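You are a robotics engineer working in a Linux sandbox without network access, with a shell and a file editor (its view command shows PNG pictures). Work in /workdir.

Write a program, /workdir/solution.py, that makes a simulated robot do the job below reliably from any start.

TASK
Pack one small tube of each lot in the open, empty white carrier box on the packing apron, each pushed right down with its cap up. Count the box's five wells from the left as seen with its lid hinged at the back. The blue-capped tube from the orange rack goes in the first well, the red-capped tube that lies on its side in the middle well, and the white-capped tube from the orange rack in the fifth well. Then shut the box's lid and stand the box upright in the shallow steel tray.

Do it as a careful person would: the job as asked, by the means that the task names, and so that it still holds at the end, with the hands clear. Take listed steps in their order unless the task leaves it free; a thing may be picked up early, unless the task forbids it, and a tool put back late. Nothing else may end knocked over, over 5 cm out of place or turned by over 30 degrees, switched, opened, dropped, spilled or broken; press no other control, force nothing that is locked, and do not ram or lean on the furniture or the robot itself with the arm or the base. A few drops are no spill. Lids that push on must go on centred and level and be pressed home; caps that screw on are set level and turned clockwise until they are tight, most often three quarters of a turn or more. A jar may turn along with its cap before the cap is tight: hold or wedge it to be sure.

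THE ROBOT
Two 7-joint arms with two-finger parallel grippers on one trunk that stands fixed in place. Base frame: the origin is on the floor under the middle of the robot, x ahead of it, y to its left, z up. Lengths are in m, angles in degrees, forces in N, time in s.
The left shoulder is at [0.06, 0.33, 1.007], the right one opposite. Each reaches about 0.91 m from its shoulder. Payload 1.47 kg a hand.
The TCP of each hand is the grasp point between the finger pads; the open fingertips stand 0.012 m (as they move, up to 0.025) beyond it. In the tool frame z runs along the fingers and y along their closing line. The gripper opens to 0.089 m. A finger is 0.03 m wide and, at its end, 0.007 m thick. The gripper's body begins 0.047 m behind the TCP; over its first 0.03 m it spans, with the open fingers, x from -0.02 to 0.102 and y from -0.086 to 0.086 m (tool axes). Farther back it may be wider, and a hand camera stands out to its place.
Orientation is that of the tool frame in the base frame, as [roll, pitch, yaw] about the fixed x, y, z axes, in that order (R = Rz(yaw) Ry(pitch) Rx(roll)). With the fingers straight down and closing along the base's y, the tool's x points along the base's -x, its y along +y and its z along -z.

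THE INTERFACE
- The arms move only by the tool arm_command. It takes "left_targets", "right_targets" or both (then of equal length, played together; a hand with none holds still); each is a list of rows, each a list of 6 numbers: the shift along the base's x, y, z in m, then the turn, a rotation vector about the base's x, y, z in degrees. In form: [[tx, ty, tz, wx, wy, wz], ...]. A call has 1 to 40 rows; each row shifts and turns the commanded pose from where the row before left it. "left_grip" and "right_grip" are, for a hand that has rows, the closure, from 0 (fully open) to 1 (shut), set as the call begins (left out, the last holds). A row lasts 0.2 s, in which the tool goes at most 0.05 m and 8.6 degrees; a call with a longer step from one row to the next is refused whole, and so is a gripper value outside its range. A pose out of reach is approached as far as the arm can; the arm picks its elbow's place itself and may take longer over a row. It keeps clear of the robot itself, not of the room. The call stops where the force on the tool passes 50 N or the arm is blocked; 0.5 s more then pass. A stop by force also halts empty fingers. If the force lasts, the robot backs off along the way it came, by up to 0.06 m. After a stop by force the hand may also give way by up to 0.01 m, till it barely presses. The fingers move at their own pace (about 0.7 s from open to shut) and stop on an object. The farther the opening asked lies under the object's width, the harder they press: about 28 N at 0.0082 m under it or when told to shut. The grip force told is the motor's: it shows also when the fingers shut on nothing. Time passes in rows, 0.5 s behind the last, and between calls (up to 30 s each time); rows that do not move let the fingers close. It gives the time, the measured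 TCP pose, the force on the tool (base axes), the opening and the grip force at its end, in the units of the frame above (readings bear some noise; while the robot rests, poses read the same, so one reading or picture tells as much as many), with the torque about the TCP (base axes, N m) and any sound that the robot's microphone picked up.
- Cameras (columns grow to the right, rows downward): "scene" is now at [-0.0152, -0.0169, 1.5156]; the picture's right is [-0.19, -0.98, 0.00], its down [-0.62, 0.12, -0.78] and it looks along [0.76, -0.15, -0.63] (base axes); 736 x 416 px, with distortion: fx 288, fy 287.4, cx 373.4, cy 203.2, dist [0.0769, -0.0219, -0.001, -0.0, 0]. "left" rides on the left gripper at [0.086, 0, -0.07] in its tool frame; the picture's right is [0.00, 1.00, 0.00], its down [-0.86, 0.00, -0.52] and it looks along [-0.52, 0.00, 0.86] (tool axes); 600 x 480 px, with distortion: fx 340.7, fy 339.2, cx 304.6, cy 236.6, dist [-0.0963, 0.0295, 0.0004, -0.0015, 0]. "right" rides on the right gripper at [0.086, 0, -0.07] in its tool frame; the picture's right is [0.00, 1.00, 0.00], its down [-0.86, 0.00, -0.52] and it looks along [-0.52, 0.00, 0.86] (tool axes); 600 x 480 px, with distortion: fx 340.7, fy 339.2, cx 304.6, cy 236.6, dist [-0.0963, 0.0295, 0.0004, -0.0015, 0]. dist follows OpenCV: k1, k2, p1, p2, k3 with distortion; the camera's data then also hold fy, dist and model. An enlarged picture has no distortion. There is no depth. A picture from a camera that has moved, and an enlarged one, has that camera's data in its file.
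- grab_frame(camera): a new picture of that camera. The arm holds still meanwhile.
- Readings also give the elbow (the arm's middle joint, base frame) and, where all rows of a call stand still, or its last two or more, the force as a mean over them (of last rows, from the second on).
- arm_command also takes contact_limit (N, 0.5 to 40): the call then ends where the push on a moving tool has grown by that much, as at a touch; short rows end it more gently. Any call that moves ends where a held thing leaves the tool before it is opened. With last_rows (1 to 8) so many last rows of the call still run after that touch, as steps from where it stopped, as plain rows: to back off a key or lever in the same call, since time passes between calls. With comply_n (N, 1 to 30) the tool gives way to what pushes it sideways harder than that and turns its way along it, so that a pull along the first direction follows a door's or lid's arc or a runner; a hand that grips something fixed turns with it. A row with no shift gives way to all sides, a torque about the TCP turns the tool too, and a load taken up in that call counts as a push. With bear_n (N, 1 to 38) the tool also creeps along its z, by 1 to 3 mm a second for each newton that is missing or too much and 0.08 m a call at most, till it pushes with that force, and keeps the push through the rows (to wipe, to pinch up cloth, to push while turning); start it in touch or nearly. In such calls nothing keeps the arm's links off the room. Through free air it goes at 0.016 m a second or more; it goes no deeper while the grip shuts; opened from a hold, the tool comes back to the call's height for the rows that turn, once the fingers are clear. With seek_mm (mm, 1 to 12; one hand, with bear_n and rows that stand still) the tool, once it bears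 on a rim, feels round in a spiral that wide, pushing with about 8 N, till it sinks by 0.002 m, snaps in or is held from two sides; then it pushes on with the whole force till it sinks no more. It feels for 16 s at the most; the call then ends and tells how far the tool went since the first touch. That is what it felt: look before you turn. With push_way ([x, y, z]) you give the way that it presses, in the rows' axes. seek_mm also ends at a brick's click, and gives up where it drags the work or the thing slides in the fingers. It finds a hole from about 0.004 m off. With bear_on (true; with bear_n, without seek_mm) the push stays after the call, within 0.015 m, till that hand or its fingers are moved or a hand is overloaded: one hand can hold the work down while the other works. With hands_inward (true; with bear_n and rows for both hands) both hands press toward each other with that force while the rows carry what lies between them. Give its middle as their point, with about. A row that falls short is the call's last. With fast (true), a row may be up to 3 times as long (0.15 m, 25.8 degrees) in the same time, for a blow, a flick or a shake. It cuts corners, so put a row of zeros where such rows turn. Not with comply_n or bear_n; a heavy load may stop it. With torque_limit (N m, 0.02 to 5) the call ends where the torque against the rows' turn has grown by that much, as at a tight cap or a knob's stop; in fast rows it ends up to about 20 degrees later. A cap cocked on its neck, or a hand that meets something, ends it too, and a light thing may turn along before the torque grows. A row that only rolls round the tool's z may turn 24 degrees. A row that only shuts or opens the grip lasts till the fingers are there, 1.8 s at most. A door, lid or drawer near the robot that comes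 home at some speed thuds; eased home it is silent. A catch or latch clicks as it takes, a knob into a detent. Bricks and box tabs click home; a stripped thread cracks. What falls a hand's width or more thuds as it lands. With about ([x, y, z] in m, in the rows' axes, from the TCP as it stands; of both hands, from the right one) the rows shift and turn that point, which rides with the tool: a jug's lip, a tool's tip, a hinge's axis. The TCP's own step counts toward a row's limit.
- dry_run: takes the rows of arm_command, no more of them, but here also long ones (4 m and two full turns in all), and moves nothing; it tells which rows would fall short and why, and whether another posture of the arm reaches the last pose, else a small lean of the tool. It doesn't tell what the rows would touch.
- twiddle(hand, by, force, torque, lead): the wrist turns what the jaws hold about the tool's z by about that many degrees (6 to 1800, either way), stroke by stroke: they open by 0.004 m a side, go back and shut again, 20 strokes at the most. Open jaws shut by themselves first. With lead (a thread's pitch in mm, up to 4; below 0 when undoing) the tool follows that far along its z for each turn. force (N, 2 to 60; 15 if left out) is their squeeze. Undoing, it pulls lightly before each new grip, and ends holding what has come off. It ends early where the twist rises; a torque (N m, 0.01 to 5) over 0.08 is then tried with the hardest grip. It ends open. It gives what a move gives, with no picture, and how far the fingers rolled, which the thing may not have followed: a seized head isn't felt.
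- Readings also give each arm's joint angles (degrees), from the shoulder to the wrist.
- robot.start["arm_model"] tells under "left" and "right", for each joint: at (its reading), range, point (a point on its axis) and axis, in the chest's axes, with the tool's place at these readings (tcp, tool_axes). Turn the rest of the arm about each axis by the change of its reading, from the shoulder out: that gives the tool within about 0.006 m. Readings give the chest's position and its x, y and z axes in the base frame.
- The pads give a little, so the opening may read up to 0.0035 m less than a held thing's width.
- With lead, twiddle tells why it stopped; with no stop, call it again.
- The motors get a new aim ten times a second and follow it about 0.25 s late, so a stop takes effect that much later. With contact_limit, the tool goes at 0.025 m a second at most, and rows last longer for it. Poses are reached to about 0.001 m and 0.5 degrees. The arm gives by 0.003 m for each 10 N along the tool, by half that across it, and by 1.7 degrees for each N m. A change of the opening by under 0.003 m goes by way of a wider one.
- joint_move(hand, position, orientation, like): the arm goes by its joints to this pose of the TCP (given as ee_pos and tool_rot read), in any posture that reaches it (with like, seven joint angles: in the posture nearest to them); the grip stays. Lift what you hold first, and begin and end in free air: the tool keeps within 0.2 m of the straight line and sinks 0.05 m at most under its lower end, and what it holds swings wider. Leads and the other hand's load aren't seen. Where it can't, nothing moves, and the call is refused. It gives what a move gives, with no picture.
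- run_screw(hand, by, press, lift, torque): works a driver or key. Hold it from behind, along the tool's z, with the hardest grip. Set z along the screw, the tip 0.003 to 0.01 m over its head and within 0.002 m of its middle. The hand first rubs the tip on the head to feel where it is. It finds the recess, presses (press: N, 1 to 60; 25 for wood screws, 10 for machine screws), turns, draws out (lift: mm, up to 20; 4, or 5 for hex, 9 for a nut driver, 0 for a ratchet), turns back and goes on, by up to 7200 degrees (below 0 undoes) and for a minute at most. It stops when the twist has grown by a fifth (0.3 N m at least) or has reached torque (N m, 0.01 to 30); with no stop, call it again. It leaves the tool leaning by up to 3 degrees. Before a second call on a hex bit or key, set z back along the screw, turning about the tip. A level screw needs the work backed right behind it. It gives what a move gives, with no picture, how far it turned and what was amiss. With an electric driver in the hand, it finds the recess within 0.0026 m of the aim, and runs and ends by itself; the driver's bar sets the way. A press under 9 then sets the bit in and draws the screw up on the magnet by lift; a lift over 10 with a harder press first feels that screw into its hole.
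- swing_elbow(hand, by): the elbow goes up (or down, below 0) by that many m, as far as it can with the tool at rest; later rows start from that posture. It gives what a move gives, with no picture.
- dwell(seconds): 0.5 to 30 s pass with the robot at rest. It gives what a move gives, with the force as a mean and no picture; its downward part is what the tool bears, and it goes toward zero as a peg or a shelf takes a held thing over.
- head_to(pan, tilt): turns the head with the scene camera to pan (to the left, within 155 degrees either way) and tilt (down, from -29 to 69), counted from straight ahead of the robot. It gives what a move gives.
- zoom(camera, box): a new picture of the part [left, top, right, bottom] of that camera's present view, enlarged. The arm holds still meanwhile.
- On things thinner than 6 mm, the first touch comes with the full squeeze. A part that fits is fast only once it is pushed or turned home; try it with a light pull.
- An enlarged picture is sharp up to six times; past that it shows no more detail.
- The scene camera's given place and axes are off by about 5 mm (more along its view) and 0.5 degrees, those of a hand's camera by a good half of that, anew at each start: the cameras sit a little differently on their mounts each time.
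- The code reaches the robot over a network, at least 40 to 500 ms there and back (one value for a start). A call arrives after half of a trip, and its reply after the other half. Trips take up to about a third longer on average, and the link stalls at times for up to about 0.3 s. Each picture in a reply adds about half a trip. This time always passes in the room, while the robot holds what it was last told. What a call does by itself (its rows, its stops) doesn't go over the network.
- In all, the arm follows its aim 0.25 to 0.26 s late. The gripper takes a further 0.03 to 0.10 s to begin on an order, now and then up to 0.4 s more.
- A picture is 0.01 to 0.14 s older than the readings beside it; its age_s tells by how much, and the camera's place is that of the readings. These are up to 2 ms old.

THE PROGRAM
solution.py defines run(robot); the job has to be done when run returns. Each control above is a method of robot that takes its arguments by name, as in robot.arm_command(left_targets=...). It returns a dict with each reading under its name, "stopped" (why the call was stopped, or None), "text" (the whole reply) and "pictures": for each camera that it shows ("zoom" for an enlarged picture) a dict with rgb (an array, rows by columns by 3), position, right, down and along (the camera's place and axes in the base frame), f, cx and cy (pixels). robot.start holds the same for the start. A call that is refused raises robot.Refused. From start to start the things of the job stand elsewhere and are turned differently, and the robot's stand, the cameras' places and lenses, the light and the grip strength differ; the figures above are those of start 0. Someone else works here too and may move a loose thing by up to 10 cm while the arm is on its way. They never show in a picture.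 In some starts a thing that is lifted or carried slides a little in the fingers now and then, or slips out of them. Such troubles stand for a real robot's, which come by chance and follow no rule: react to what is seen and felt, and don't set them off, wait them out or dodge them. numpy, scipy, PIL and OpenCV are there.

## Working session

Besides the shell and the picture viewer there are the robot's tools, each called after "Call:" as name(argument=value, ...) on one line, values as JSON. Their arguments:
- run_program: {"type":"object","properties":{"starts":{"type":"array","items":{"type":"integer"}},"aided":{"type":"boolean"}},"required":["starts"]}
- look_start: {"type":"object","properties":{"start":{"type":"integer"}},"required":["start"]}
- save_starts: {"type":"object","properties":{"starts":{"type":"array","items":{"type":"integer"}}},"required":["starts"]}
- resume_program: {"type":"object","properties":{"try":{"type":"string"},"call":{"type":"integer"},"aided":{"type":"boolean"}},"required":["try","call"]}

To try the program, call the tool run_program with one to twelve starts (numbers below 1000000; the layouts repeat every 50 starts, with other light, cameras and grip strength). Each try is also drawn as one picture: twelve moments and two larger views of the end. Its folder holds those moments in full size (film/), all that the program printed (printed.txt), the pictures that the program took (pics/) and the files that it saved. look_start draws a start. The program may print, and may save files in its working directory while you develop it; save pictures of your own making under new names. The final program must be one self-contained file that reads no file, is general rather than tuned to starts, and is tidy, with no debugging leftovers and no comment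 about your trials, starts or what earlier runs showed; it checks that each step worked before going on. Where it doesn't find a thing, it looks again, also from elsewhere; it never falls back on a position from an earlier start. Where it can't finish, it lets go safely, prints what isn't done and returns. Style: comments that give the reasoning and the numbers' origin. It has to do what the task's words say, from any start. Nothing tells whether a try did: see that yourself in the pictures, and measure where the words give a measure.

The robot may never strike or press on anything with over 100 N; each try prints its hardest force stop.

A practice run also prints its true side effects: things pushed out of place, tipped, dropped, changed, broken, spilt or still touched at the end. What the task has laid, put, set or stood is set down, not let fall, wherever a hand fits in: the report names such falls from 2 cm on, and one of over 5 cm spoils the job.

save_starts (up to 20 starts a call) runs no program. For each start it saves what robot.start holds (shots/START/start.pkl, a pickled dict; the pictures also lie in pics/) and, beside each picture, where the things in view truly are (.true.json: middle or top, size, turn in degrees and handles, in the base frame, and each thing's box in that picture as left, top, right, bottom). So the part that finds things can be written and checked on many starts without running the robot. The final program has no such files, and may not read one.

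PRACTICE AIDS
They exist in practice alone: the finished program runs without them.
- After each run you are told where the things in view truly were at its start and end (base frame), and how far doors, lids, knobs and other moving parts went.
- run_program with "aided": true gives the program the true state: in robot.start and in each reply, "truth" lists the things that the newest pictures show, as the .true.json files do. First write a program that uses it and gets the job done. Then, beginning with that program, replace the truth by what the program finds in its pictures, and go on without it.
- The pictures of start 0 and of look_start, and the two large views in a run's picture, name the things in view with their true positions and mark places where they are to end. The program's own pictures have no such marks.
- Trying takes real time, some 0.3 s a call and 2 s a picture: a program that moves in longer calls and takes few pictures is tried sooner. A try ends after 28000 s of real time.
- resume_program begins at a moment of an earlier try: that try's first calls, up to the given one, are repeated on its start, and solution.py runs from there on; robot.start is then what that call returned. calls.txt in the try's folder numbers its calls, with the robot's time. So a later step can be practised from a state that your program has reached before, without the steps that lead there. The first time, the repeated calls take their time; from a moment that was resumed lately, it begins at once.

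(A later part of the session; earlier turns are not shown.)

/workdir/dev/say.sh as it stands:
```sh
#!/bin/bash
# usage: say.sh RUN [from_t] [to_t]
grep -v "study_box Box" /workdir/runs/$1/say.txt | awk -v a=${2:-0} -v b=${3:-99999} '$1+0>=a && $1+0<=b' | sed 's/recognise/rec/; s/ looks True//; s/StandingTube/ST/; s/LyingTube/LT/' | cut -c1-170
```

Call:
run_program(starts=[0,3,9,10,11,12,13,14], aided=true)

```text
start 0: the program ran to its end; ended at 475 s after 301 calls; force stops 0; side effects: none; picture: runs/024_start0/film.png
truly, at the start (base frame, m): small tube middle [0.807, -0.136, 0.846], turned -90.0 degrees; first well of the carrier box in dial pocket 4 top [0.713, 0.134, 0.822], turned 84.0 degrees; racked small tube middle [0.807, -0.058, 0.846], turned -90.0 degrees; last well of the carrier box in dial pocket 4 top [0.719, 0.194, 0.822], turned 84.0 degrees; red-capped old-lot tube middle [0.703, 0.053, 0.826], turned 0.0 degrees; middle well of the carrier box in dial pocket 4 top [0.716, 0.164, 0.822], turned 84.0 degrees; box lid middle [0.699, 0.166, 0.883], turned to 120.0 degrees (shut 0.0, open 115.0); carrier box middle [0.716, 0.164, 0.845], turned 84.0 degrees; steel tray middle [0.719, -0.347, 0.828], turned -158.0 degrees
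truly, at the end (base frame, m): small tube middle [0.746, -0.335, 0.849], turned -174.0 degrees; first well of the carrier box in dial pocket 4 top [0.746, -0.336, 0.826], turned -158.0 degrees; racked small tube middle [0.69, -0.357, 0.849], turned -180.0 degrees; last well of the carrier box in dial pocket 4 top [0.69, -0.358, 0.826], turned -158.0 degrees; red-capped old-lot tube middle [0.718, -0.347, 0.849], turned -80.0 degrees; middle well of the carrier box in dial pocket 4 top [0.718, -0.347, 0.826], turned -158.0 degrees; box lid middle [0.717, -0.345, 0.875], turned to 0.0 degrees (shut 0.0, open 115.0); carrier box middle [0.718, -0.347, 0.849], turned -158.0 degrees; steel tray middle [0.719, -0.347, 0.828], turned -158.0 degrees; print button middle [0.813, -0.515, 0.9], slid to -0.0 (shut 0.0, open 0.004); check button middle [0.846, 0.448, 0.895], slid to -0.0 (shut 0.0, open 0.004); index button middle [0.846, 0.513, 0.895], slid to -0.0 (shut 0.0, open 0.004); reset button middle [0.846, 0.577, 0.895], slid to -0.0 (shut 0.0, open 0.004); label printer middle [0.851, -0.485, 0.857], turned -90.0 degrees; emergency stop button middle [0.85, 0.641, 0.916], slid to 0.0 (shut 0.0, open 0.007); printer lid middle [0.891, -0.485, 0.902], turned to -0.0 degrees (shut 0.0, open 105.0)
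truly, parts that move: box lid turns from 0 (shut) to 115 (open) degrees: 120 at the start, -0 to 121.1 on the way, 0 at the end; print button slides from 0 (shut) to 4 (open) mm: -0 at the start, -0 to -0 on the way, -0 at the end; printer lid turns from 0 (shut) to 105 (open) degrees: -0 at the start, -0 to -0 on the way, -0 at the end; box lid turns from 0 (shut) to 115 (open) degrees: 120 at the start, 120 to 120 on the way, 120 at the end; top drawer slides from 0 (shut) to 340 (open) mm: 0 at the start, 0 to 0 on the way, 0 at the end; check button slides from 0 (shut) to 4 (open) mm: -0 at the start, -0 to -0 on the way, -0 at the end; box lid turns from 0 (shut) to 115 (open) degrees: -0 at the start, -0 to -0 on the way, -0 at the end; box lid turns from 0 (shut) to 115 (open) degrees: 120.1 at the start, 120.1 to 120.1 on the way, 120.1 at the end
475 Done: the three tubes are packed, and the shut box stands in the tray.

start 3: the program ran to its end; ended at 440 s after 320 calls; force stops 0; side effects: none; picture: runs/024_start3/film.png
truly, at the start (base frame, m): small tube middle [0.807, -0.136, 0.846], turned -90.0 degrees; first well of the carrier box in dial pocket 4 top [0.696, 0.186, 0.822], turned 7.0 degrees; racked small tube middle [0.807, -0.058, 0.846], turned -90.0 degrees; last well of the carrier box in dial pocket 4 top [0.756, 0.194, 0.822], turned 7.0 degrees; red-capped old-lot tube middle [0.703, 0.053, 0.826], turned 0.0 degrees; middle well of the carrier box in dial pocket 4 top [0.726, 0.19, 0.822], turned 7.0 degrees; box lid middle [0.724, 0.207, 0.883], turned to 120.0 degrees (shut 0.0, open 115.0); carrier box middle [0.726, 0.19, 0.845], turned 7.0 degrees; steel tray middle [0.624, -0.178, 0.828],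 turned 51.0 degrees
truly, at the end (base frame, m): small tube middle [0.641, -0.154, 0.849], turned -140.0 degrees; first well of the carrier box in dial pocket 4 top [0.641, -0.154, 0.826], turned -129.0 degrees; racked small tube middle [0.604, -0.201, 0.849], turned -151.0 degrees; last well of the carrier box in dial pocket 4 top [0.604, -0.201, 0.826], turned -129.0 degrees; red-capped old-lot tube middle [0.623, -0.178, 0.849], turned -47.0 degrees; middle well of the carrier box in dial pocket 4 top [0.622, -0.177, 0.826], turned -129.0 degrees; box lid middle [0.621, -0.176, 0.875], turned to 0.1 degrees (shut 0.0, open 115.0); carrier box middle [0.622, -0.177, 0.849], turned -129.0 degrees; steel tray middle [0.624, -0.178, 0.828], turned 51.0 degrees; print button middle [0.813, -0.515, 0.9], slid to -0.0 (shut 0.0, open 0.004); check button middle [0.846, 0.448, 0.895], slid to -0.0 (shut 0.0, open 0.004); index button middle [0.846, 0.513, 0.895], slid to -0.0 (shut 0.0, open 0.004); reset button middle [0.846, 0.577, 0.895], slid to -0.0 (shut 0.0, open 0.004); label printer middle [0.851, -0.485, 0.857], turned -90.0 degrees; emergency stop button middle [0.85, 0.641, 0.916], slid to 0.0 (shut 0.0, open 0.007); printer lid middle [0.891, -0.485, 0.902], turned to -0.0 degrees (shut 0.0, open 105.0)
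truly, parts that move: box lid turns from 0 (shut) to 115 (open) degrees: 120 at the start, -0 to 120.7 on the way, 0.1 at the end; print button slides from 0 (shut) to 4 (open) mm: -0 at the start, -0 to -0 on the way, -0 at the end; top drawer slides from 0 (shut) to 340 (open) mm: 0 at the start, 0 to 0 on the way, 0 at the end; check button slides from 0 (shut) to 4 (open) mm: -0 at the start, -0 to -0 on the way, -0 at the end; check scale tare button slides from 0 (shut) to 2 (open) mm: -0 at the start, -0 to -0 on the way, -0 at the end; printer lid turns from 0 (shut) to 105 (open) degrees: -0 at the start, -0 to -0 on the way, -0 at the end; index button slides from 0 (shut) to 4 (open) mm: -0 at the start, -0 to -0 on the way, -0 at the end; gauge needle turns from 0 (shut) to 270 (open) degrees: 162 at the start, 162 to 162 on the way, 162 at the end
440 Done: the three tubes are packed, and the shut box stands in the tray.

start 9: the program ran to its end; ended at 413 s after 306 calls; force stops 0; side effects: none; picture: runs/024_start9/film.png
truly, at the start (base frame, m): small tube middle [0.757, -0.186, 0.846], turned -90.0 degrees; first well of the carrier box in dial pocket 4 top [0.657, 0.141, 0.822], turned -64.0 degrees; racked small tube middle [0.757, -0.108, 0.846], turned -90.0 degrees; last well of the carrier box in dial pocket 4 top [0.683, 0.087, 0.822], turned -64.0 degrees; red-capped old-lot tube middle [0.653, 0.003, 0.826], turned 0.0 degrees; middle well of the carrier box in dial pocket 4 top [0.67, 0.114, 0.822], turned -64.0 degrees; box lid middle [0.685, 0.121, 0.883], turned to 120.0 degrees (shut 0.0, open 115.0); carrier box middle [0.67, 0.114, 0.845], turned -64.0 degrees; steel tray middle [0.547, -0.297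, 0.828], turned 93.0 degrees; print button middle [0.763, -0.565, 0.9], slid to -0.0 (shut 0.0, open 0.004); reject bin middle [0.715, -0.86, 0.855], turned -94.0 degrees; label printer cord middle [0.795, -0.673, 0.831]; shipping carton left flap middle [0.712, -0.969, 0.904], turned to 7.0 degrees (shut -90.0, open 60.0); label printer middle [0.801, -0.535, 0.857], turned -90.0 degrees; label printer plug middle [0.852, -0.728, 0.872], turned -90.0 degrees; printer lid middle [0.841, -0.535, 0.902], turned to -0.0 degrees (shut 0.0, open 105.0)
truly, at the end (base frame, m): small tube middle [0.543, -0.266, 0.849], turned -102.0 degrees; first well of the carrier box in dial pocket 4 top [0.544, -0.267, 0.826], turned -87.0 degrees; racked small tube middle [0.548, -0.328, 0.849], turned -113.0 degrees; last well of the carrier box in dial pocket 4 top [0.548, -0.327, 0.826], turned -87.0 degrees; red-capped old-lot tube middle [0.546, -0.297, 0.849], turned -12.0 degrees; middle well of the carrier box in dial pocket 4 top [0.546, -0.297, 0.826], turned -87.0 degrees; box lid middle [0.544, -0.297, 0.875], turned to 0.0 degrees (shut 0.0, open 115.0); carrier box middle [0.546, -0.297, 0.849], turned -87.0 degrees; steel tray middle [0.547, -0.297, 0.828], turned 93.0 degrees; print button middle [0.763, -0.565, 0.9], slid to -0.0 (shut 0.0, open 0.004); index button middle [0.796, 0.463, 0.895], slid to -0.0 (shut 0.0, open 0.004); check button middle [0.796, 0.398, 0.895], slid to -0.0 (shut 0.0, open 0.004); reset button middle [0.796, 0.527, 0.895], slid to -0.0 (shut 0.0, open 0.004); emergency stop button middle [0.8, 0.591, 0.916], slid to 0.0 (shut 0.0, open 0.007); label printer middle [0.801, -0.535, 0.857], turned -90.0 degrees; printer lid middle [0.841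, -0.535, 0.902], turned to -0.0 degrees (shut 0.0, open 105.0)
truly, parts that move: box lid turns from 0 (shut) to 115 (open) degrees: 120 at the start, -0 to 121.7 on the way, 0 at the end; print button slides from 0 (shut) to 4 (open) mm: -0 at the start, -0 to -0 on the way, -0 at the end; shipping carton left flap turns from -90 (shut) to 60 (open) degrees: 7 at the start, 7 to 7 on the way, 7 at the end; printer lid turns from 0 (shut) to 105 (open) degrees: -0 at the start, -0 to -0 on the way, -0 at the end; check button slides from 0 (shut) to 4 (open) mm: -0 at the start, -0 to -0 on the way, -0 at the end; top drawer slides from 0 (shut) to 340 (open) mm: 0 at the start, 0 to 0 on the way, 0 at the end; check scale tare button slides from 0 (shut) to 2 (open) mm: -0 at the start, -0 to -0 on the way, -0 at the end; box lid turns from 0 (shut) to 115 (open) degrees: 120 at the start, 120 to 120 on the way, 120 at the end
413 Done: the three tubes are packed, and the shut box stands in the tray.

start 10: the program ran to its end; ended at 382 s after 268 calls; force stops 0; side effects: none; picture: runs/024_start10/film.png
truly, at the start (base frame, m): small tube middle [0.757, -0.186, 0.846], turned -90.0 degrees; first well of the carrier box in dial pocket 4 top [0.608, 0.127, 0.822], turned -47.0 degrees; racked small tube middle [0.757, -0.108, 0.846], turned -90.0 degrees; last well of the carrier box in dial pocket 4 top [0.648, 0.083, 0.822], turned -47.0 degrees; red-capped old-lot tube middle [0.653, 0.003, 0.826], turned 0.0 degrees; middle well of the carrier box in dial pocket 4 top [0.628, 0.105, 0.822], turned -47.0 degrees; box lid middle [0.641, 0.116, 0.883], turned to 120.0 degrees (shut 0.0, open 115.0); carrier box middle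 [0.628, 0.105, 0.845], turned -47.0 degrees; steel tray middle [0.614, -0.362, 0.828], turned -130.0 degrees; tube rack middle [0.77, -0.16, 0.831], turned -90.0 degrees; top drawer middle [0.592, 0.14, 0.655], slid to 0.0 (shut 0.0, open 0.34)
truly, at the end (base frame, m): small tube middle [0.634, -0.338, 0.849], turned -141.0 degrees; first well of the carrier box in dial pocket 4 top [0.633, -0.339, 0.826], turned -130.0 degrees; racked small tube middle [0.594, -0.385, 0.849], turned -153.0 degrees; last well of the carrier box in dial pocket 4 top [0.594, -0.385, 0.826], turned -130.0 degrees; red-capped old-lot tube middle [0.613, -0.362, 0.849], turned -57.0 degrees; middle well of the carrier box in dial pocket 4 top [0.613, -0.362, 0.826], turned -130.0 degrees; box lid middle [0.612, -0.36, 0.875], turned to 0.0 degrees (shut 0.0, open 115.0); carrier box middle [0.613, -0.362, 0.849], turned -130.0 degrees; steel tray middle [0.614, -0.362, 0.828], turned -130.0 degrees; print button middle [0.763, -0.565, 0.9], slid to -0.0 (shut 0.0, open 0.004); index button middle [0.796, 0.463, 0.895], slid to -0.0 (shut 0.0, open 0.004); check button middle [0.796, 0.398, 0.895], slid to -0.0 (shut 0.0, open 0.004); reset button middle [0.796, 0.527, 0.895], slid to -0.0 (shut 0.0, open 0.004); emergency stop button middle [0.8, 0.591, 0.916], slid to 0.0 (shut 0.0, open 0.007); label printer middle [0.801, -0.535, 0.857], turned -90.0 degrees; printer lid middle [0.841, -0.535, 0.902], turned to -0.0 degrees (shut 0.0, open 105.0)
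truly, parts that move: box lid turns from 0 (shut) to 115 (open) degrees: 120 at the start, -0 to 121.4 on the way, 0 at the end; top drawer slides from 0 (shut) to 340 (open) mm: 0 at the start, 0 to 0 on the way, 0 at the end; check scale tare button slides from 0 (shut) to 2 (open) mm: -0 at the start, -0 to -0 on the way, -0 at the end; print button slides from 0 (shut) to 4 (open) mm: -0 at the start, -0 to -0 on the way, -0 at the end; check button slides from 0 (shut) to 4 (open) mm: -0 at the start, -0 to -0 on the way, -0 at the end; printer lid turns from 0 (shut) to 105 (open) degrees: -0 at the start, -0 to -0 on the way, -0 at the end; box lid turns from 0 (shut) to 115 (open) degrees: 120 at the start, 120 to 120 on the way, 120 at the end; index button slides from 0 (shut) to 4 (open) mm: -0 at the start, -0 to -0 on the way, -0 at the end
382 Done: the three tubes are packed, and the shut box stands in the tray.

start 11: the program ran to its end; ended at 420 s after 292 calls; force stops 0; side effects: none; picture: runs/024_start11/film.png
truly, at the start (base frame, m): small tube middle [0.757, -0.236, 0.846], turned -90.0 degrees; first well of the carrier box in dial pocket 4 top [0.629, 0.026, 0.822], turned 43.0 degrees; racked small tube middle [0.757, -0.158, 0.846], turned -90.0 degrees; last well of the carrier box in dial pocket 4 top [0.673, 0.066, 0.822], turned 43.0 degrees; red-capped old-lot tube middle [0.653, -0.047, 0.826], turned 0.0 degrees; middle well of the carrier box in dial pocket 4 top [0.651, 0.046, 0.822], turned 43.0 degrees; box lid middle [0.639, 0.058, 0.883], turned to 120.0 degrees (shut 0.0, open 115.0); carrier box middle [0.651, 0.046, 0.845], turned 43.0 degrees; steel tray middle [0.502, -0.067, 0.828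], turned 89.0 degrees
truly, at the end (base frame, m): small tube middle [0.502, -0.036, 0.849], turned -89.0 degrees; first well of the carrier box in dial pocket 4 top [0.502, -0.036, 0.826], turned -90.0 degrees; racked small tube middle [0.501, -0.095, 0.849], turned -107.0 degrees; last well of the carrier box in dial pocket 4 top [0.502, -0.096, 0.826], turned -90.0 degrees; red-capped old-lot tube middle [0.502, -0.066, 0.849], turned -22.0 degrees; middle well of the carrier box in dial pocket 4 top [0.502, -0.066, 0.826], turned -90.0 degrees; box lid middle [0.5, -0.066, 0.875], turned to 0.1 degrees (shut 0.0, open 115.0); carrier box middle [0.502, -0.066, 0.849], turned -90.0 degrees; steel tray middle [0.502, -0.067, 0.828], turned 89.0 degrees; reset button middle [0.796, 0.477, 0.895], slid to -0.0 (shut 0.0, open 0.004); index button middle [0.796, 0.413, 0.895], slid to -0.0 (shut 0.0, open 0.004); emergency stop button middle [0.8, 0.541, 0.916], slid to 0.0 (shut 0.0, open 0.007); print button middle [0.763, -0.615, 0.9], slid to -0.0 (shut 0.0, open 0.004); check button middle [0.796, 0.348, 0.895], slid to -0.0 (shut 0.0, open 0.004); label printer middle [0.801, -0.585, 0.857], turned -90.0 degrees; printer lid middle [0.841, -0.585, 0.902], turned to -0.0 degrees (shut 0.0, open 105.0)
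truly, parts that move: box lid turns from 0 (shut) to 115 (open) degrees: 120 at the start, -0 to 120 on the way, 0.1 at the end; index button slides from 0 (shut) to 4 (open) mm: -0 at the start, -0 to -0 on the way, -0 at the end; check button slides from 0 (shut) to 4 (open) mm: -0 at the start, -0 to -0 on the way, -0 at the end; print button slides from 0 (shut) to 4 (open) mm: -0 at the start, -0 to -0 on the way, -0 at the end; printer lid turns from 0 (shut) to 105 (open) degrees: -0 at the start, -0 to -0 on the way, -0 at the end; check scale tare button slides from 0 (shut) to 2 (open) mm: -0 at the start, -0 to -0 on the way, -0 at the end; box lid turns from 0 (shut) to 115 (open) degrees: 120 at the start, 120 to 120 on the way, 120 at the end; top drawer slides from 0 (shut) to 340 (open) mm: 0 at the start, 0 to 0 on the way, 0 at the end
420 Done: the three tubes are packed, and the shut box stands in the tray.

start 12: the program ran to its end; ended at 430 s after 281 calls; force stops 0; side effects: none; picture: runs/024_start12/film.png
truly, at the start (base frame, m): small tube middle [0.757, -0.186, 0.846], turned -90.0 degrees; first well of the carrier box in dial pocket 4 top [0.689, 0.098, 0.822], turned 123.0 degrees; racked small tube middle [0.757, -0.108, 0.846], turned -90.0 degrees; last well of the carrier box in dial pocket 4 top [0.657, 0.148, 0.822], turned 123.0 degrees; red-capped old-lot tube middle [0.653, 0.003, 0.826], turned 0.0 degrees; middle well of the carrier box in dial pocket 4 top [0.673, 0.123, 0.822], turned 123.0 degrees; box lid middle [0.659, 0.114, 0.883], turned to 120.0 degrees (shut 0.0, open 115.0); carrier box middle [0.673, 0.123, 0.845], turned 123.0 degrees; steel tray middle [0.528, 0.027,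 0.828], turned 162.0 degrees; print button middle [0.763, -0.565, 0.9], slid to -0.0 (shut 0.0, open 0.004); reject bin middle [0.715, -0.86, 0.855], turned -94.0 degrees
truly, at the end (base frame, m): small tube middle [0.557, 0.019, 0.849], turned 145.0 degrees; first well of the carrier box in dial pocket 4 top [0.556, 0.02, 0.826], turned 162.0 degrees; racked small tube middle [0.5, 0.039, 0.849], turned 134.0 degrees; last well of the carrier box in dial pocket 4 top [0.499, 0.038, 0.826], turned 162.0 degrees; red-capped old-lot tube middle [0.528, 0.029, 0.849], turned -131.0 degrees; middle well of the carrier box in dial pocket 4 top [0.528, 0.029, 0.826], turned 162.0 degrees; box lid middle [0.528, 0.031, 0.875], turned to -0.0 degrees (shut 0.0, open 115.0); carrier box middle [0.528, 0.029, 0.849], turned 162.0 degrees; steel tray middle [0.528, 0.027, 0.828], turned 162.0 degrees; print button middle [0.763, -0.565, 0.9], slid to -0.0 (shut 0.0, open 0.004); index button middle [0.796, 0.463, 0.895], slid to -0.0 (shut 0.0, open 0.004); check button middle [0.796, 0.398, 0.895], slid to -0.0 (shut 0.0, open 0.004); reset button middle [0.796, 0.527, 0.895], slid to -0.0 (shut 0.0, open 0.004); emergency stop button middle [0.8, 0.591, 0.916], slid to 0.0 (shut 0.0, open 0.007); label printer middle [0.801, -0.535, 0.857], turned -90.0 degrees; printer lid middle [0.841, -0.535, 0.902], turned to -0.0 degrees (shut 0.0, open 105.0)
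truly, parts that move: box lid turns from 0 (shut) to 115 (open) degrees: 120 at the start, -0 to 120.1 on the way, -0 at the end; print button slides from 0 (shut) to 4 (open) mm: -0 at the start, -0 to -0 on the way, -0 at the end; top drawer slides from 0 (shut) to 340 (open) mm: 0 at the start, 0 to 0 on the way, 0 at the end; check scale tare button slides from 0 (shut) to 2 (open) mm: -0 at the start, -0 to -0 on the way, -0 at the end; check button slides from 0 (shut) to 4 (open) mm: -0 at the start, -0 to -0 on the way, -0 at the end; printer lid turns from 0 (shut) to 105 (open) degrees: -0 at the start, -0 to -0 on the way, -0 at the end; box lid turns from 0 (shut) to 115 (open) degrees: 120 at the start, 120 to 120 on the way, 120 at the end; index button slides from 0 (shut) to 4 (open) mm: -0 at the start, -0 to -0 on the way, -0 at the end
430 Done: the three tubes are packed, and the shut box stands in the tray.

start 13: the program ran to its end; ended at 559 s after 331 calls; force stops 0; side effects: none; picture: runs/024_start13/film.png
truly, at the start (base frame, m): small tube middle [0.757, -0.136, 0.846], turned -90.0 degrees; first well of the carrier box in dial pocket 4 top [0.708, 0.111, 0.822], turned 152.0 degrees; racked small tube middle [0.757, -0.058, 0.846], turned -90.0 degrees; last well of the carrier box in dial pocket 4 top [0.654, 0.139, 0.822], turned 152.0 degrees; red-capped old-lot tube middle [0.653, 0.053, 0.826], turned 0.0 degrees; middle well of the carrier box in dial pocket 4 top [0.681, 0.125, 0.822], turned 152.0 degrees; box lid middle [0.673, 0.11, 0.883], turned to 120.0 degrees (shut 0.0, open 115.0); carrier box middle [0.681, 0.125, 0.845], turned 152.0 degrees; steel tray middle [0.572, -0.349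, 0.828], turned -176.0 degrees; reject bin middle [0.715, -0.81, 0.855], turned -94.0 degrees; print button middle [0.763, -0.515, 0.9], slid to -0.0 (shut 0.0, open 0.004); shipping carton left flap middle [0.712, -0.919, 0.904], turned to 7.0 degrees (shut -90.0, open 60.0); label printer cord middle [0.795, -0.623, 0.831]; shipping carton front flap middle [0.664, -0.997, 0.909], turned to 6.0 degrees (shut -90.0, open 60.0); label printer plug middle [0.852, -0.678, 0.872], turned -90.0 degrees; top drawer middle [0.592, 0.19, 0.655], slid to 0.0 (shut 0.0, open 0.34)
truly, at the end (base frame, m): small tube middle [0.601, -0.347, 0.849], turned 166.0 degrees; first well of the carrier box in dial pocket 4 top [0.602, -0.347, 0.826], turned -176.0 degrees; racked small tube middle [0.543, -0.35, 0.849], turned 165.0 degrees; last well of the carrier box in dial pocket 4 top [0.542, -0.351, 0.826], turned -176.0 degrees; red-capped old-lot tube middle [0.573, -0.349, 0.849], turned -105.0 degrees; middle well of the carrier box in dial pocket 4 top [0.572, -0.349, 0.826], turned -176.0 degrees; box lid middle [0.572, -0.347, 0.875], turned to 0.0 degrees (shut 0.0, open 115.0); carrier box middle [0.572, -0.349, 0.849], turned -176.0 degrees; steel tray middle [0.572, -0.349, 0.828], turned -176.0 degrees; print button middle [0.763, -0.515, 0.9], slid to -0.0 (shut 0.0, open 0.004); check button middle [0.796, 0.448, 0.895], slid to -0.0 (shut 0.0, open 0.004); index button middle [0.796, 0.513, 0.895], slid to -0.0 (shut 0.0, open 0.004); reset button middle [0.796, 0.577, 0.895], slid to -0.0 (shut 0.0, open 0.004); label printer middle [0.801, -0.485, 0.857], turned -90.0 degrees; printer lid middle [0.841, -0.485, 0.902], turned to -0.0 degrees (shut 0.0, open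 105.0); emergency stop button middle [0.8, 0.641, 0.916], slid to 0.0 (shut 0.0, open 0.007)
truly, parts that move: box lid turns from 0 (shut) to 115 (open) degrees: 120 at the start, -0 to 122.1 on the way, 0 at the end; print button slides from 0 (shut) to 4 (open) mm: -0 at the start, -0 to -0 on the way, -0 at the end; shipping carton left flap turns from -90 (shut) to 60 (open) degrees: 7 at the start, 7 to 7 on the way, 7 at the end; shipping carton front flap turns from -90 (shut) to 60 (open) degrees: 6 at the start, 6 to 6 on the way, 6 at the end; top drawer slides from 0 (shut) to 340 (open) mm: 0 at the start, 0 to 0 on the way, 0 at the end; printer lid turns from 0 (shut) to 105 (open) degrees: -0 at the start, -0 to -0 on the way, -0 at the end; check scale tare button slides from 0 (shut) to 2 (open) mm: -0 at the start, -0 to -0 on the way, -0 at the end; box lid turns from 0 (shut) to 115 (open) degrees: 120 at the start, 120 to 120 on the way, 120 at the end
146 Trouble: the right hand lost what it held
559 Done: the three tubes are packed, and the shut box stands in the tray.

start 14: the program ran to its end; ended at 523 s after 411 calls; force stops 0; side effects: none; picture: runs/024_start14/film.png
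truly, at the start (base frame, m): small tube middle [0.757, -0.236, 0.846], turned -90.0 degrees; first well of the carrier box in dial pocket 4 top [0.664, 0.116, 0.822], turned -130.0 degrees; racked small tube middle [0.757, -0.158, 0.846], turned -90.0 degrees; last well of the carrier box in dial pocket 4 top [0.626, 0.07, 0.822], turned -130.0 degrees; red-capped old-lot tube middle [0.653, -0.047, 0.826], turned 0.0 degrees; middle well of the carrier box in dial pocket 4 top [0.645, 0.093, 0.822], turned -130.0 degrees; box lid middle [0.658, 0.082, 0.883], turned to 120.0 degrees (shut 0.0, open 115.0); carrier box middle [0.645, 0.093, 0.845], turned -130.0 degrees; steel tray middle [0.687, -0.429, 0.828], turned -80.0 degrees; tube rack middle [0.77, -0.21, 0.831], turned -90.0 degrees; check button middle [0.796, 0.348, 0.895], slid to -0.0 (shut 0.0, open 0.004)
truly, at the end (base frame, m): first well of the carrier box in dial pocket 4 top [0.692, -0.455, 0.826], turned 100.0 degrees; last well of the carrier box in dial pocket 4 top [0.681, -0.396, 0.826], turned 100.0 degrees; middle well of the carrier box in dial pocket 4 top [0.686, -0.426, 0.826], turned 100.0 degrees; box lid middle [0.689, -0.425, 0.875], turned to 0.1 degrees (shut 0.0, open 115.0); carrier box middle [0.686, -0.426, 0.849], turned 100.0 degrees; steel tray middle [0.687, -0.429, 0.828], turned -80.0 degrees; reset button middle [0.796, 0.477, 0.895], slid to -0.0 (shut 0.0, open 0.004); index button middle [0.796, 0.413, 0.895], slid to -0.0 (shut 0.0, open 0.004); emergency stop button middle [0.8, 0.541, 0.916], slid to 0.0 (shut 0.0, open 0.007); print button middle [0.763, -0.615, 0.9], slid to -0.0 (shut 0.0, open 0.004); check button middle [0.796, 0.348, 0.895], slid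 to -0.0 (shut 0.0, open 0.004); label printer middle [0.801, -0.585, 0.857], turned -90.0 degrees; printer lid middle [0.841, -0.585, 0.902], turned to -0.0 degrees (shut 0.0, open 105.0); hood light switch middle [0.886, 0.477, 0.901], turned to 90.0 degrees (shut 0.0, open 90.0); feeder switch middle [0.886, 0.413, 0.901], turned to 0.0 degrees (shut 0.0, open 90.0); main switch middle [0.886, 0.541, 0.9], turned to 90.0 degrees (shut 0.0, open 90.0)
truly, parts that move: box lid turns from 0 (shut) to 115 (open) degrees: 120 at the start, -0 to 120.2 on the way, 0.1 at the end; check button slides from 0 (shut) to 4 (open) mm: -0 at the start, -0 to -0 on the way, -0 at the end; index button slides from 0 (shut) to 4 (open) mm: -0 at the start, -0 to -0 on the way, -0 at the end; print button slides from 0 (shut) to 4 (open) mm: -0 at the start, -0 to -0 on the way, -0 at the end; printer lid turns from 0 (shut) to 105 (open) degrees: -0 at the start, -0 to -0 on the way, -0 at the end; check scale tare button slides from 0 (shut) to 2 (open) mm: -0 at the start, -0 to -0 on the way, -0 at the end; top drawer slides from 0 (shut) to 340 (open) mm: 0 at the start, 0 to 0 on the way, 0 at the end; feeder switch turns from 0 (shut) to 90 (open) degrees: 0 at the start, 0 to 0 on the way, 0 at the end
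429 Trouble: the box is not seen where it should be
475 Trouble: the box is not seen where it should be
523 Done: the three tubes are packed, and the shut box stands in the tray.
```

```bash
cd /workdir && dev/say.sh 024_start14 375 530 | grep -v touch | cut -c1-160; dev/say.sh 024_start13 135 230 | grep -v touch | cut -c1-150 | head -24
```

```text
 389.8 STAND_IN_TRAY
 392.4    #62 stand_in_tray/confirm/rec Tray tray [0.687, -0.427, 0.82] -80 share 0.93 n1 err [-0.2   1.78] 0.2 tilt 0 z 0.828
 392.4 MOVE box
 398.2    #63 stand_in_tray/move/confirm/rec ShutBox box [0.634, 0.043, 0.82] -91 share 0.61 n1 err [0.12 1.63] 0.3 tilt 0 z 0.845
 407.4    took right box opening 0.0213 yaw 89 lean 15 twist 57
 420.7    #64 stand_in_tray/move/confirm/rec Tray tray [0.687, -0.433, 0.82] -79 share 0.68 n1 err [-0.43 -3.68] 1.2 tilt 0 z 0.828
 420.7    SET_DOWN right [0.686, -0.421, 0.876] yaw 280 lean 15 twist -72 [1.9, 32.0, -7.2, 84.4, -12.3, 60.9, 81.7]
 429.0    #65 stand_in_tray/move/confirm/rec ShutBox box [0.686, -0.425, 0.824] 100 share 0.50 n1 err [-0.33  1.12] -0.1 tilt 0 z 0.849
 429.0 PRINT Trouble: the box is not seen where it should be
 429.0    at attempt > work > stand_in_tray > move > confirm
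 429.0 CLEAR_UP
 442.9    #68 survey/rec Rack rack [0.762, -0.21, 0.82] 90 share 0.46 n1 err [-8.11  0.35] 179.8 tilt 0 z 0.831
 442.9    #69 survey/rec Rack rack [0.772, -0.207, 0.82] 90 share 0.59 n1 err [2.25 3.01] -179.9 tilt 0 z 0.831
 442.9    #70 survey/rec Rack rack [0.746, -0.209, 0.82] 89 share 0.14 n1 err [-23.91   0.63] 179.2 tilt 0 z 0.831
 442.9    #71 survey/rec Rack rack [0.772, -0.162, 0.82] -90 share 0.18 n1 err [ 2.06 48.22] 0.1 tilt 0 z 0.831
 442.9    #72 survey/rec Rack rack [0.762, -0.173, 0.82] -90 share 0.25 n1 err [-7.94 36.54] -0.2 tilt 0 z 0.831
 442.9    #73 survey/rec Rack rack [0.762, -0.244, 0.82] 90 share 0.27 n1 err [ -8.33 -34.07] 179.6 tilt 0 z 0.831
 442.9    #74 survey/rec Rack rack [0.772, -0.207, 0.82] -90 share 0.54 n1 err [2.36 2.98] 0.1 tilt 0 z 0.831
 442.9    #75 survey/rec Rack rack [0.734, -0.168, 0.82] 0 share 0.34 n1 err [-36.27  41.87] 90.2 tilt 0 z 0.831
 442.9    #76 survey/rec Tray tray [0.688, -0.432, 0.82] -80 share 0.79 n1 err [ 1.25 -3.15] 0.3 tilt 0 z 0.828
 442.9    #77 survey/rec ShutBox box [0.688, -0.429, 0.824] -80 share 0.79 n1 err [ 1.51 -2.7 ] 179.8 tilt 0 z 0.849
 455.7    #80 survey/rec Rack rack [0.774, -0.209, 0.82] 90 share 0.55 n1 err [3.61 0.75] 179.8 tilt 0 z 0.831
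 455.7    #81 survey/rec Rack rack [0.772, -0.206, 0.82] -90 share 0.52 n1 err [1.68 3.65] 0.3 tilt 0 z 0.831
 455.7    #82 survey/rec Rack rack [0.738, -0.209, 0.82] -91 share 0.16 n1 err [-32.32   1.15] -1.1 tilt 0 z 0.831
 455.7    #83 survey/rec Rack rack [0.772, -0.172, 0.82] -90 share 0.23 n1 err [ 1.62 38.14] 0.1 tilt 0 z 0.831
 455.7    #84 survey/rec Rack rack [0.774, -0.209, 0.82] 90 share 0.66 n1 err [3.65 0.79] 179.8 tilt 0 z 0.831
 455.7    #85 survey/rec Rack rack [0.772, -0.207, 0.82] 90 share 0.71 n1 err [1.82 3.39] -179.6 tilt 0 z 0.831
 455.7    #86 survey/rec Rack rack [0.75, -0.207, 0.82] -90 share 0.27 n1 err [-19.91   3.38] -0.0 tilt 0 z 0.831
 455.7    #87 survey/rec Rack rack [0.772, -0.173, 0.82] -90 share 0.27 n1 err [ 2.33 37.32] -0.1 tilt 0 z 0.831
 467.1    #90 survey/rec Rack rack [0.771, -0.21, 0.82] -90 share 0.79 n1 err [1.22 0.11] -0.2 tilt 0 z 0.831
 471.9 STAND_IN_TRAY
 475.2    #91 stand_in_tray/confirm/rec Tray tray [0.687, -0.43, 0.82] -80 share 0.98 n1 err [ 0.31 -0.82] 0.1 tilt 0 z 0.828
 475.2    #92 stand_in_tray/confirm/rec ShutBox box [0.686, -0.424, 0.824] -80 share 0.55 n1 err [0.4 1.6] -179.7 tilt 0 z 0.849
 475.2 PRINT Trouble: the box is not seen where it should be
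 475.2    at attempt > work > stand_in_tray > confirm
 475.2 CLEAR_UP
 487.1    #95 survey/rec Rack rack [0.762, -0.209, 0.82] 90 share 0.50 n1 err [-8.13  0.57] 179.8 tilt 0 z 0.831
 487.1    #96 survey/rec Rack rack [0.773, -0.207, 0.82] -90 share 0.71 n1 err [2.74 3.24] 0.4 tilt 0 z 0.831
 487.1    #97 survey/rec Rack rack [0.746, -0.209, 0.82] -90 share 0.14 n1 err [-23.91   0.68] -0.5 tilt 0 z 0.831
 487.1    #98 survey/rec Rack rack [0.773, -0.188, 0.82] -90 share 0.46 n1 err [ 2.51 21.72] -0.2 tilt 0 z 0.831
 487.1    #99 survey/rec Rack rack [0.772, -0.164, 0.82] -89 share 0.25 n1 err [ 2.21 46.28] 0.8 tilt 0 z 0.831
 487.1    #100 survey/rec Rack rack [0.762, -0.244, 0.82] 90 share 0.29 n1 err [ -8.27 -34.17] 179.7 tilt 0 z 0.831
 487.1    #101 survey/rec Rack rack [0.773, -0.207, 0.82] -90 share 0.61 n1 err [2.74 3.25] 0.2 tilt 0 z 0.831
 487.1    #102 survey/rec Rack rack [0.734, -0.168, 0.82] 0 share 0.34 n1 err [-36.22  42.05] 90.2 tilt 0 z 0.831
 487.1    #103 survey/rec Tray tray [0.688, -0.432, 0.82] -80 share 0.75 n1 err [ 1.32 -3.09] 0.3 tilt 0 z 0.828
 487.1    #104 survey/rec ShutBox box [0.688, -0.429, 0.824] -80 share 0.79 n1 err [ 1.53 -2.6 ] 179.8 tilt 0 z 0.849
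 500.2    #107 survey/rec Rack rack [0.772, -0.209, 0.82] 90 share 0.50 n1 err [1.73 0.82] 179.8 tilt 0 z 0.831
 500.2    #108 survey/rec Rack rack [0.772, -0.207, 0.82] -90 share 0.59 n1 err [1.78 3.44] 0.4 tilt 0 z 0.831
 500.2    #109 survey/rec Rack rack [0.743, -0.209, 0.82] 89 share 0.12 n1 err [-26.91   0.74] 178.8 tilt 0 z 0.831
 500.2    #110 survey/rec Rack rack [0.771, -0.172, 0.82] -89 share 0.25 n1 err [ 1.48 37.65] 0.6 tilt 0 z 0.831
 500.2    #111 survey/rec Rack rack [0.773, -0.209, 0.82] 90 share 0.61 n1 err [3.19 0.81] 179.7 tilt 0 z 0.831
 500.2    #112 survey/rec Rack rack [0.75, -0.207, 0.82] 90 share 0.21 n1 err [-19.75   3.41] -179.9 tilt 0 z 0.831
 500.2    #113 survey/rec Rack rack [0.772, -0.207, 0.82] 90 share 0.71 n1 err [1.81 3.28] -179.6 tilt 0 z 0.831
 500.2    #114 survey/rec Rack rack [0.772, -0.173, 0.82] -90 share 0.25 n1 err [ 1.83 37.28] -0.3 tilt 0 z 0.831
 511.8    #117 survey/rec Rack rack [0.771, -0.21, 0.82] 90 share 0.75 n1 err [1.   0.11] 179.9 tilt 0 z 0.831
 516.1 STAND_IN_TRAY
 519.3    #118 stand_in_tray/confirm/rec Tray tray [0.688, -0.43, 0.82] -80 share 0.89 n1 err [ 0.56 -0.98] 0.2 tilt 0 z 0.828
 519.3    #119 stand_in_tray/confirm/rec ShutBox box [0.686, -0.424, 0.824] -80 share 0.61 n1 err [0.5  1.58] -179.7 tilt 0 z 0.849
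 522.7 PRINT Done: the three tubes are packed, and the shut box stands in the tray.
 140.1    took right blue opening 0.0125 yaw 8 lean 30 twist -8
 140.1 INSERT right
 145.6 STOP stopped in row 16 (right hand): the held thing left the tool; the commanded pose is now the measured one
 145.6 PRINT Trouble: the right hand lost what it held
 145.6    at attempt > work > insert > carry > go > send
 145.6 CLEAR_UP
 162.3    #27 survey/rec Rack rack [0.77, -0.11, 0.82] 90 share 0.57 n1 err [ 0.22 -0.34] -180.0 tilt 0 z 0.831
 162.3    #28 survey/rec Rack rack [0.769, -0.11, 0.82] -90 share 0.91 n1 err [-1.15 -0.16] -0.0 tilt 0 z 0.831
 162.3    #29 survey/rec Tray tray [0.571, -0.35, 0.82] 4 share 0.71 n1 err [-1.41 -1.33] -179.9 tilt 0 z 0.828
 162.3    #30 survey/rec Tray tray [0.527, -0.351, 0.82] -0 share 0.50 n1 err [-45.07  -2.14] 175.9 tilt 0 z 0.828
 162.3    #31 survey/rec Tray tray [0.565, -0.349, 0.82] 4 share 0.79 n1 err [-7.13  0.38] -180.0 tilt 0 z 0.828
 162.3    #32 survey/rec Box box [0.715, -0.148, 0.82] 90 share 0.68 looks False n1 err [ 80.74 -36.59] -179.9 tilt 0 z 0.845
 162.3    #33 survey/rec Box box [0.634, -0.11, 0.82] -90 share 1.00 n1 err [0.26 0.74] 0.3 tilt 0 z 0.845
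 162.3    #35 survey/rec ST blue [0.745, -0.067, 0.823] 0 share 0.39 looks False n1 err [ 58.11 142.71] 92.0 tilt 0 z 0.843
 162.3    #36 survey/rec ST blue [0.762, -0.133, 0.823] 0 share 0.23 looks False n1 err [75.46 77.43] 92.0 tilt 0 z 0.843
 162.3    #37 survey/rec ST blue [0.763, -0.157, 0.823] 0 share 0.25 looks False n1 err [75.93 53.24] 92.0 tilt 0 z 0.843
 162.3    #38 survey/rec ST blue [0.762, -0.109, 0.823] 0 share 0.23 looks False n1 err [ 74.89 101.45] 92.0 tilt 0 z 0.843
 162.3    #39 survey/rec LT blue [0.652, 0.046, 0.82] 85 share 0.39 looks False n1 err [-35.17 256.49] 176.9 tilt 0 z 0.843
 162.3    #40 survey/rec LT blue [0.652, 0.043, 0.82] 82 share 0.42 looks False n1 err [-34.91 252.97] 174.5 tilt 0 z 0.843
 162.3    #41 survey/rec LT blue [0.695, -0.228, 0.82] 113 share 0.67 n1 err [  7.99 -17.62] -155.5 tilt 0 z 0.843
 162.3    #42 survey/rec LT blue [0.653, 0.056, 0.82] 86 share 0.44 looks False n1 err [-34.07 265.63] 177.6 tilt 0 z 0.843
 162.3    #43 survey/rec ST blue [0.687, -0.21, 0.82] 0 share 1.00 n1 err [0.01 0.19] 92.0 tilt 0 z 0.843
 162.3    #44 survey/rec LT red [0.653, 0.053, 0.82] -97 share 0.87 n1 err [ 0.37 -0.42] -96.9 tilt 88 z 0.826
 162.3    #46 survey/rec ST white [0.757, -0.058, 0.823] 0 share 1.00 n1 err [ 0.09 -0.35] 90.0 tilt 0 z 0.846
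```

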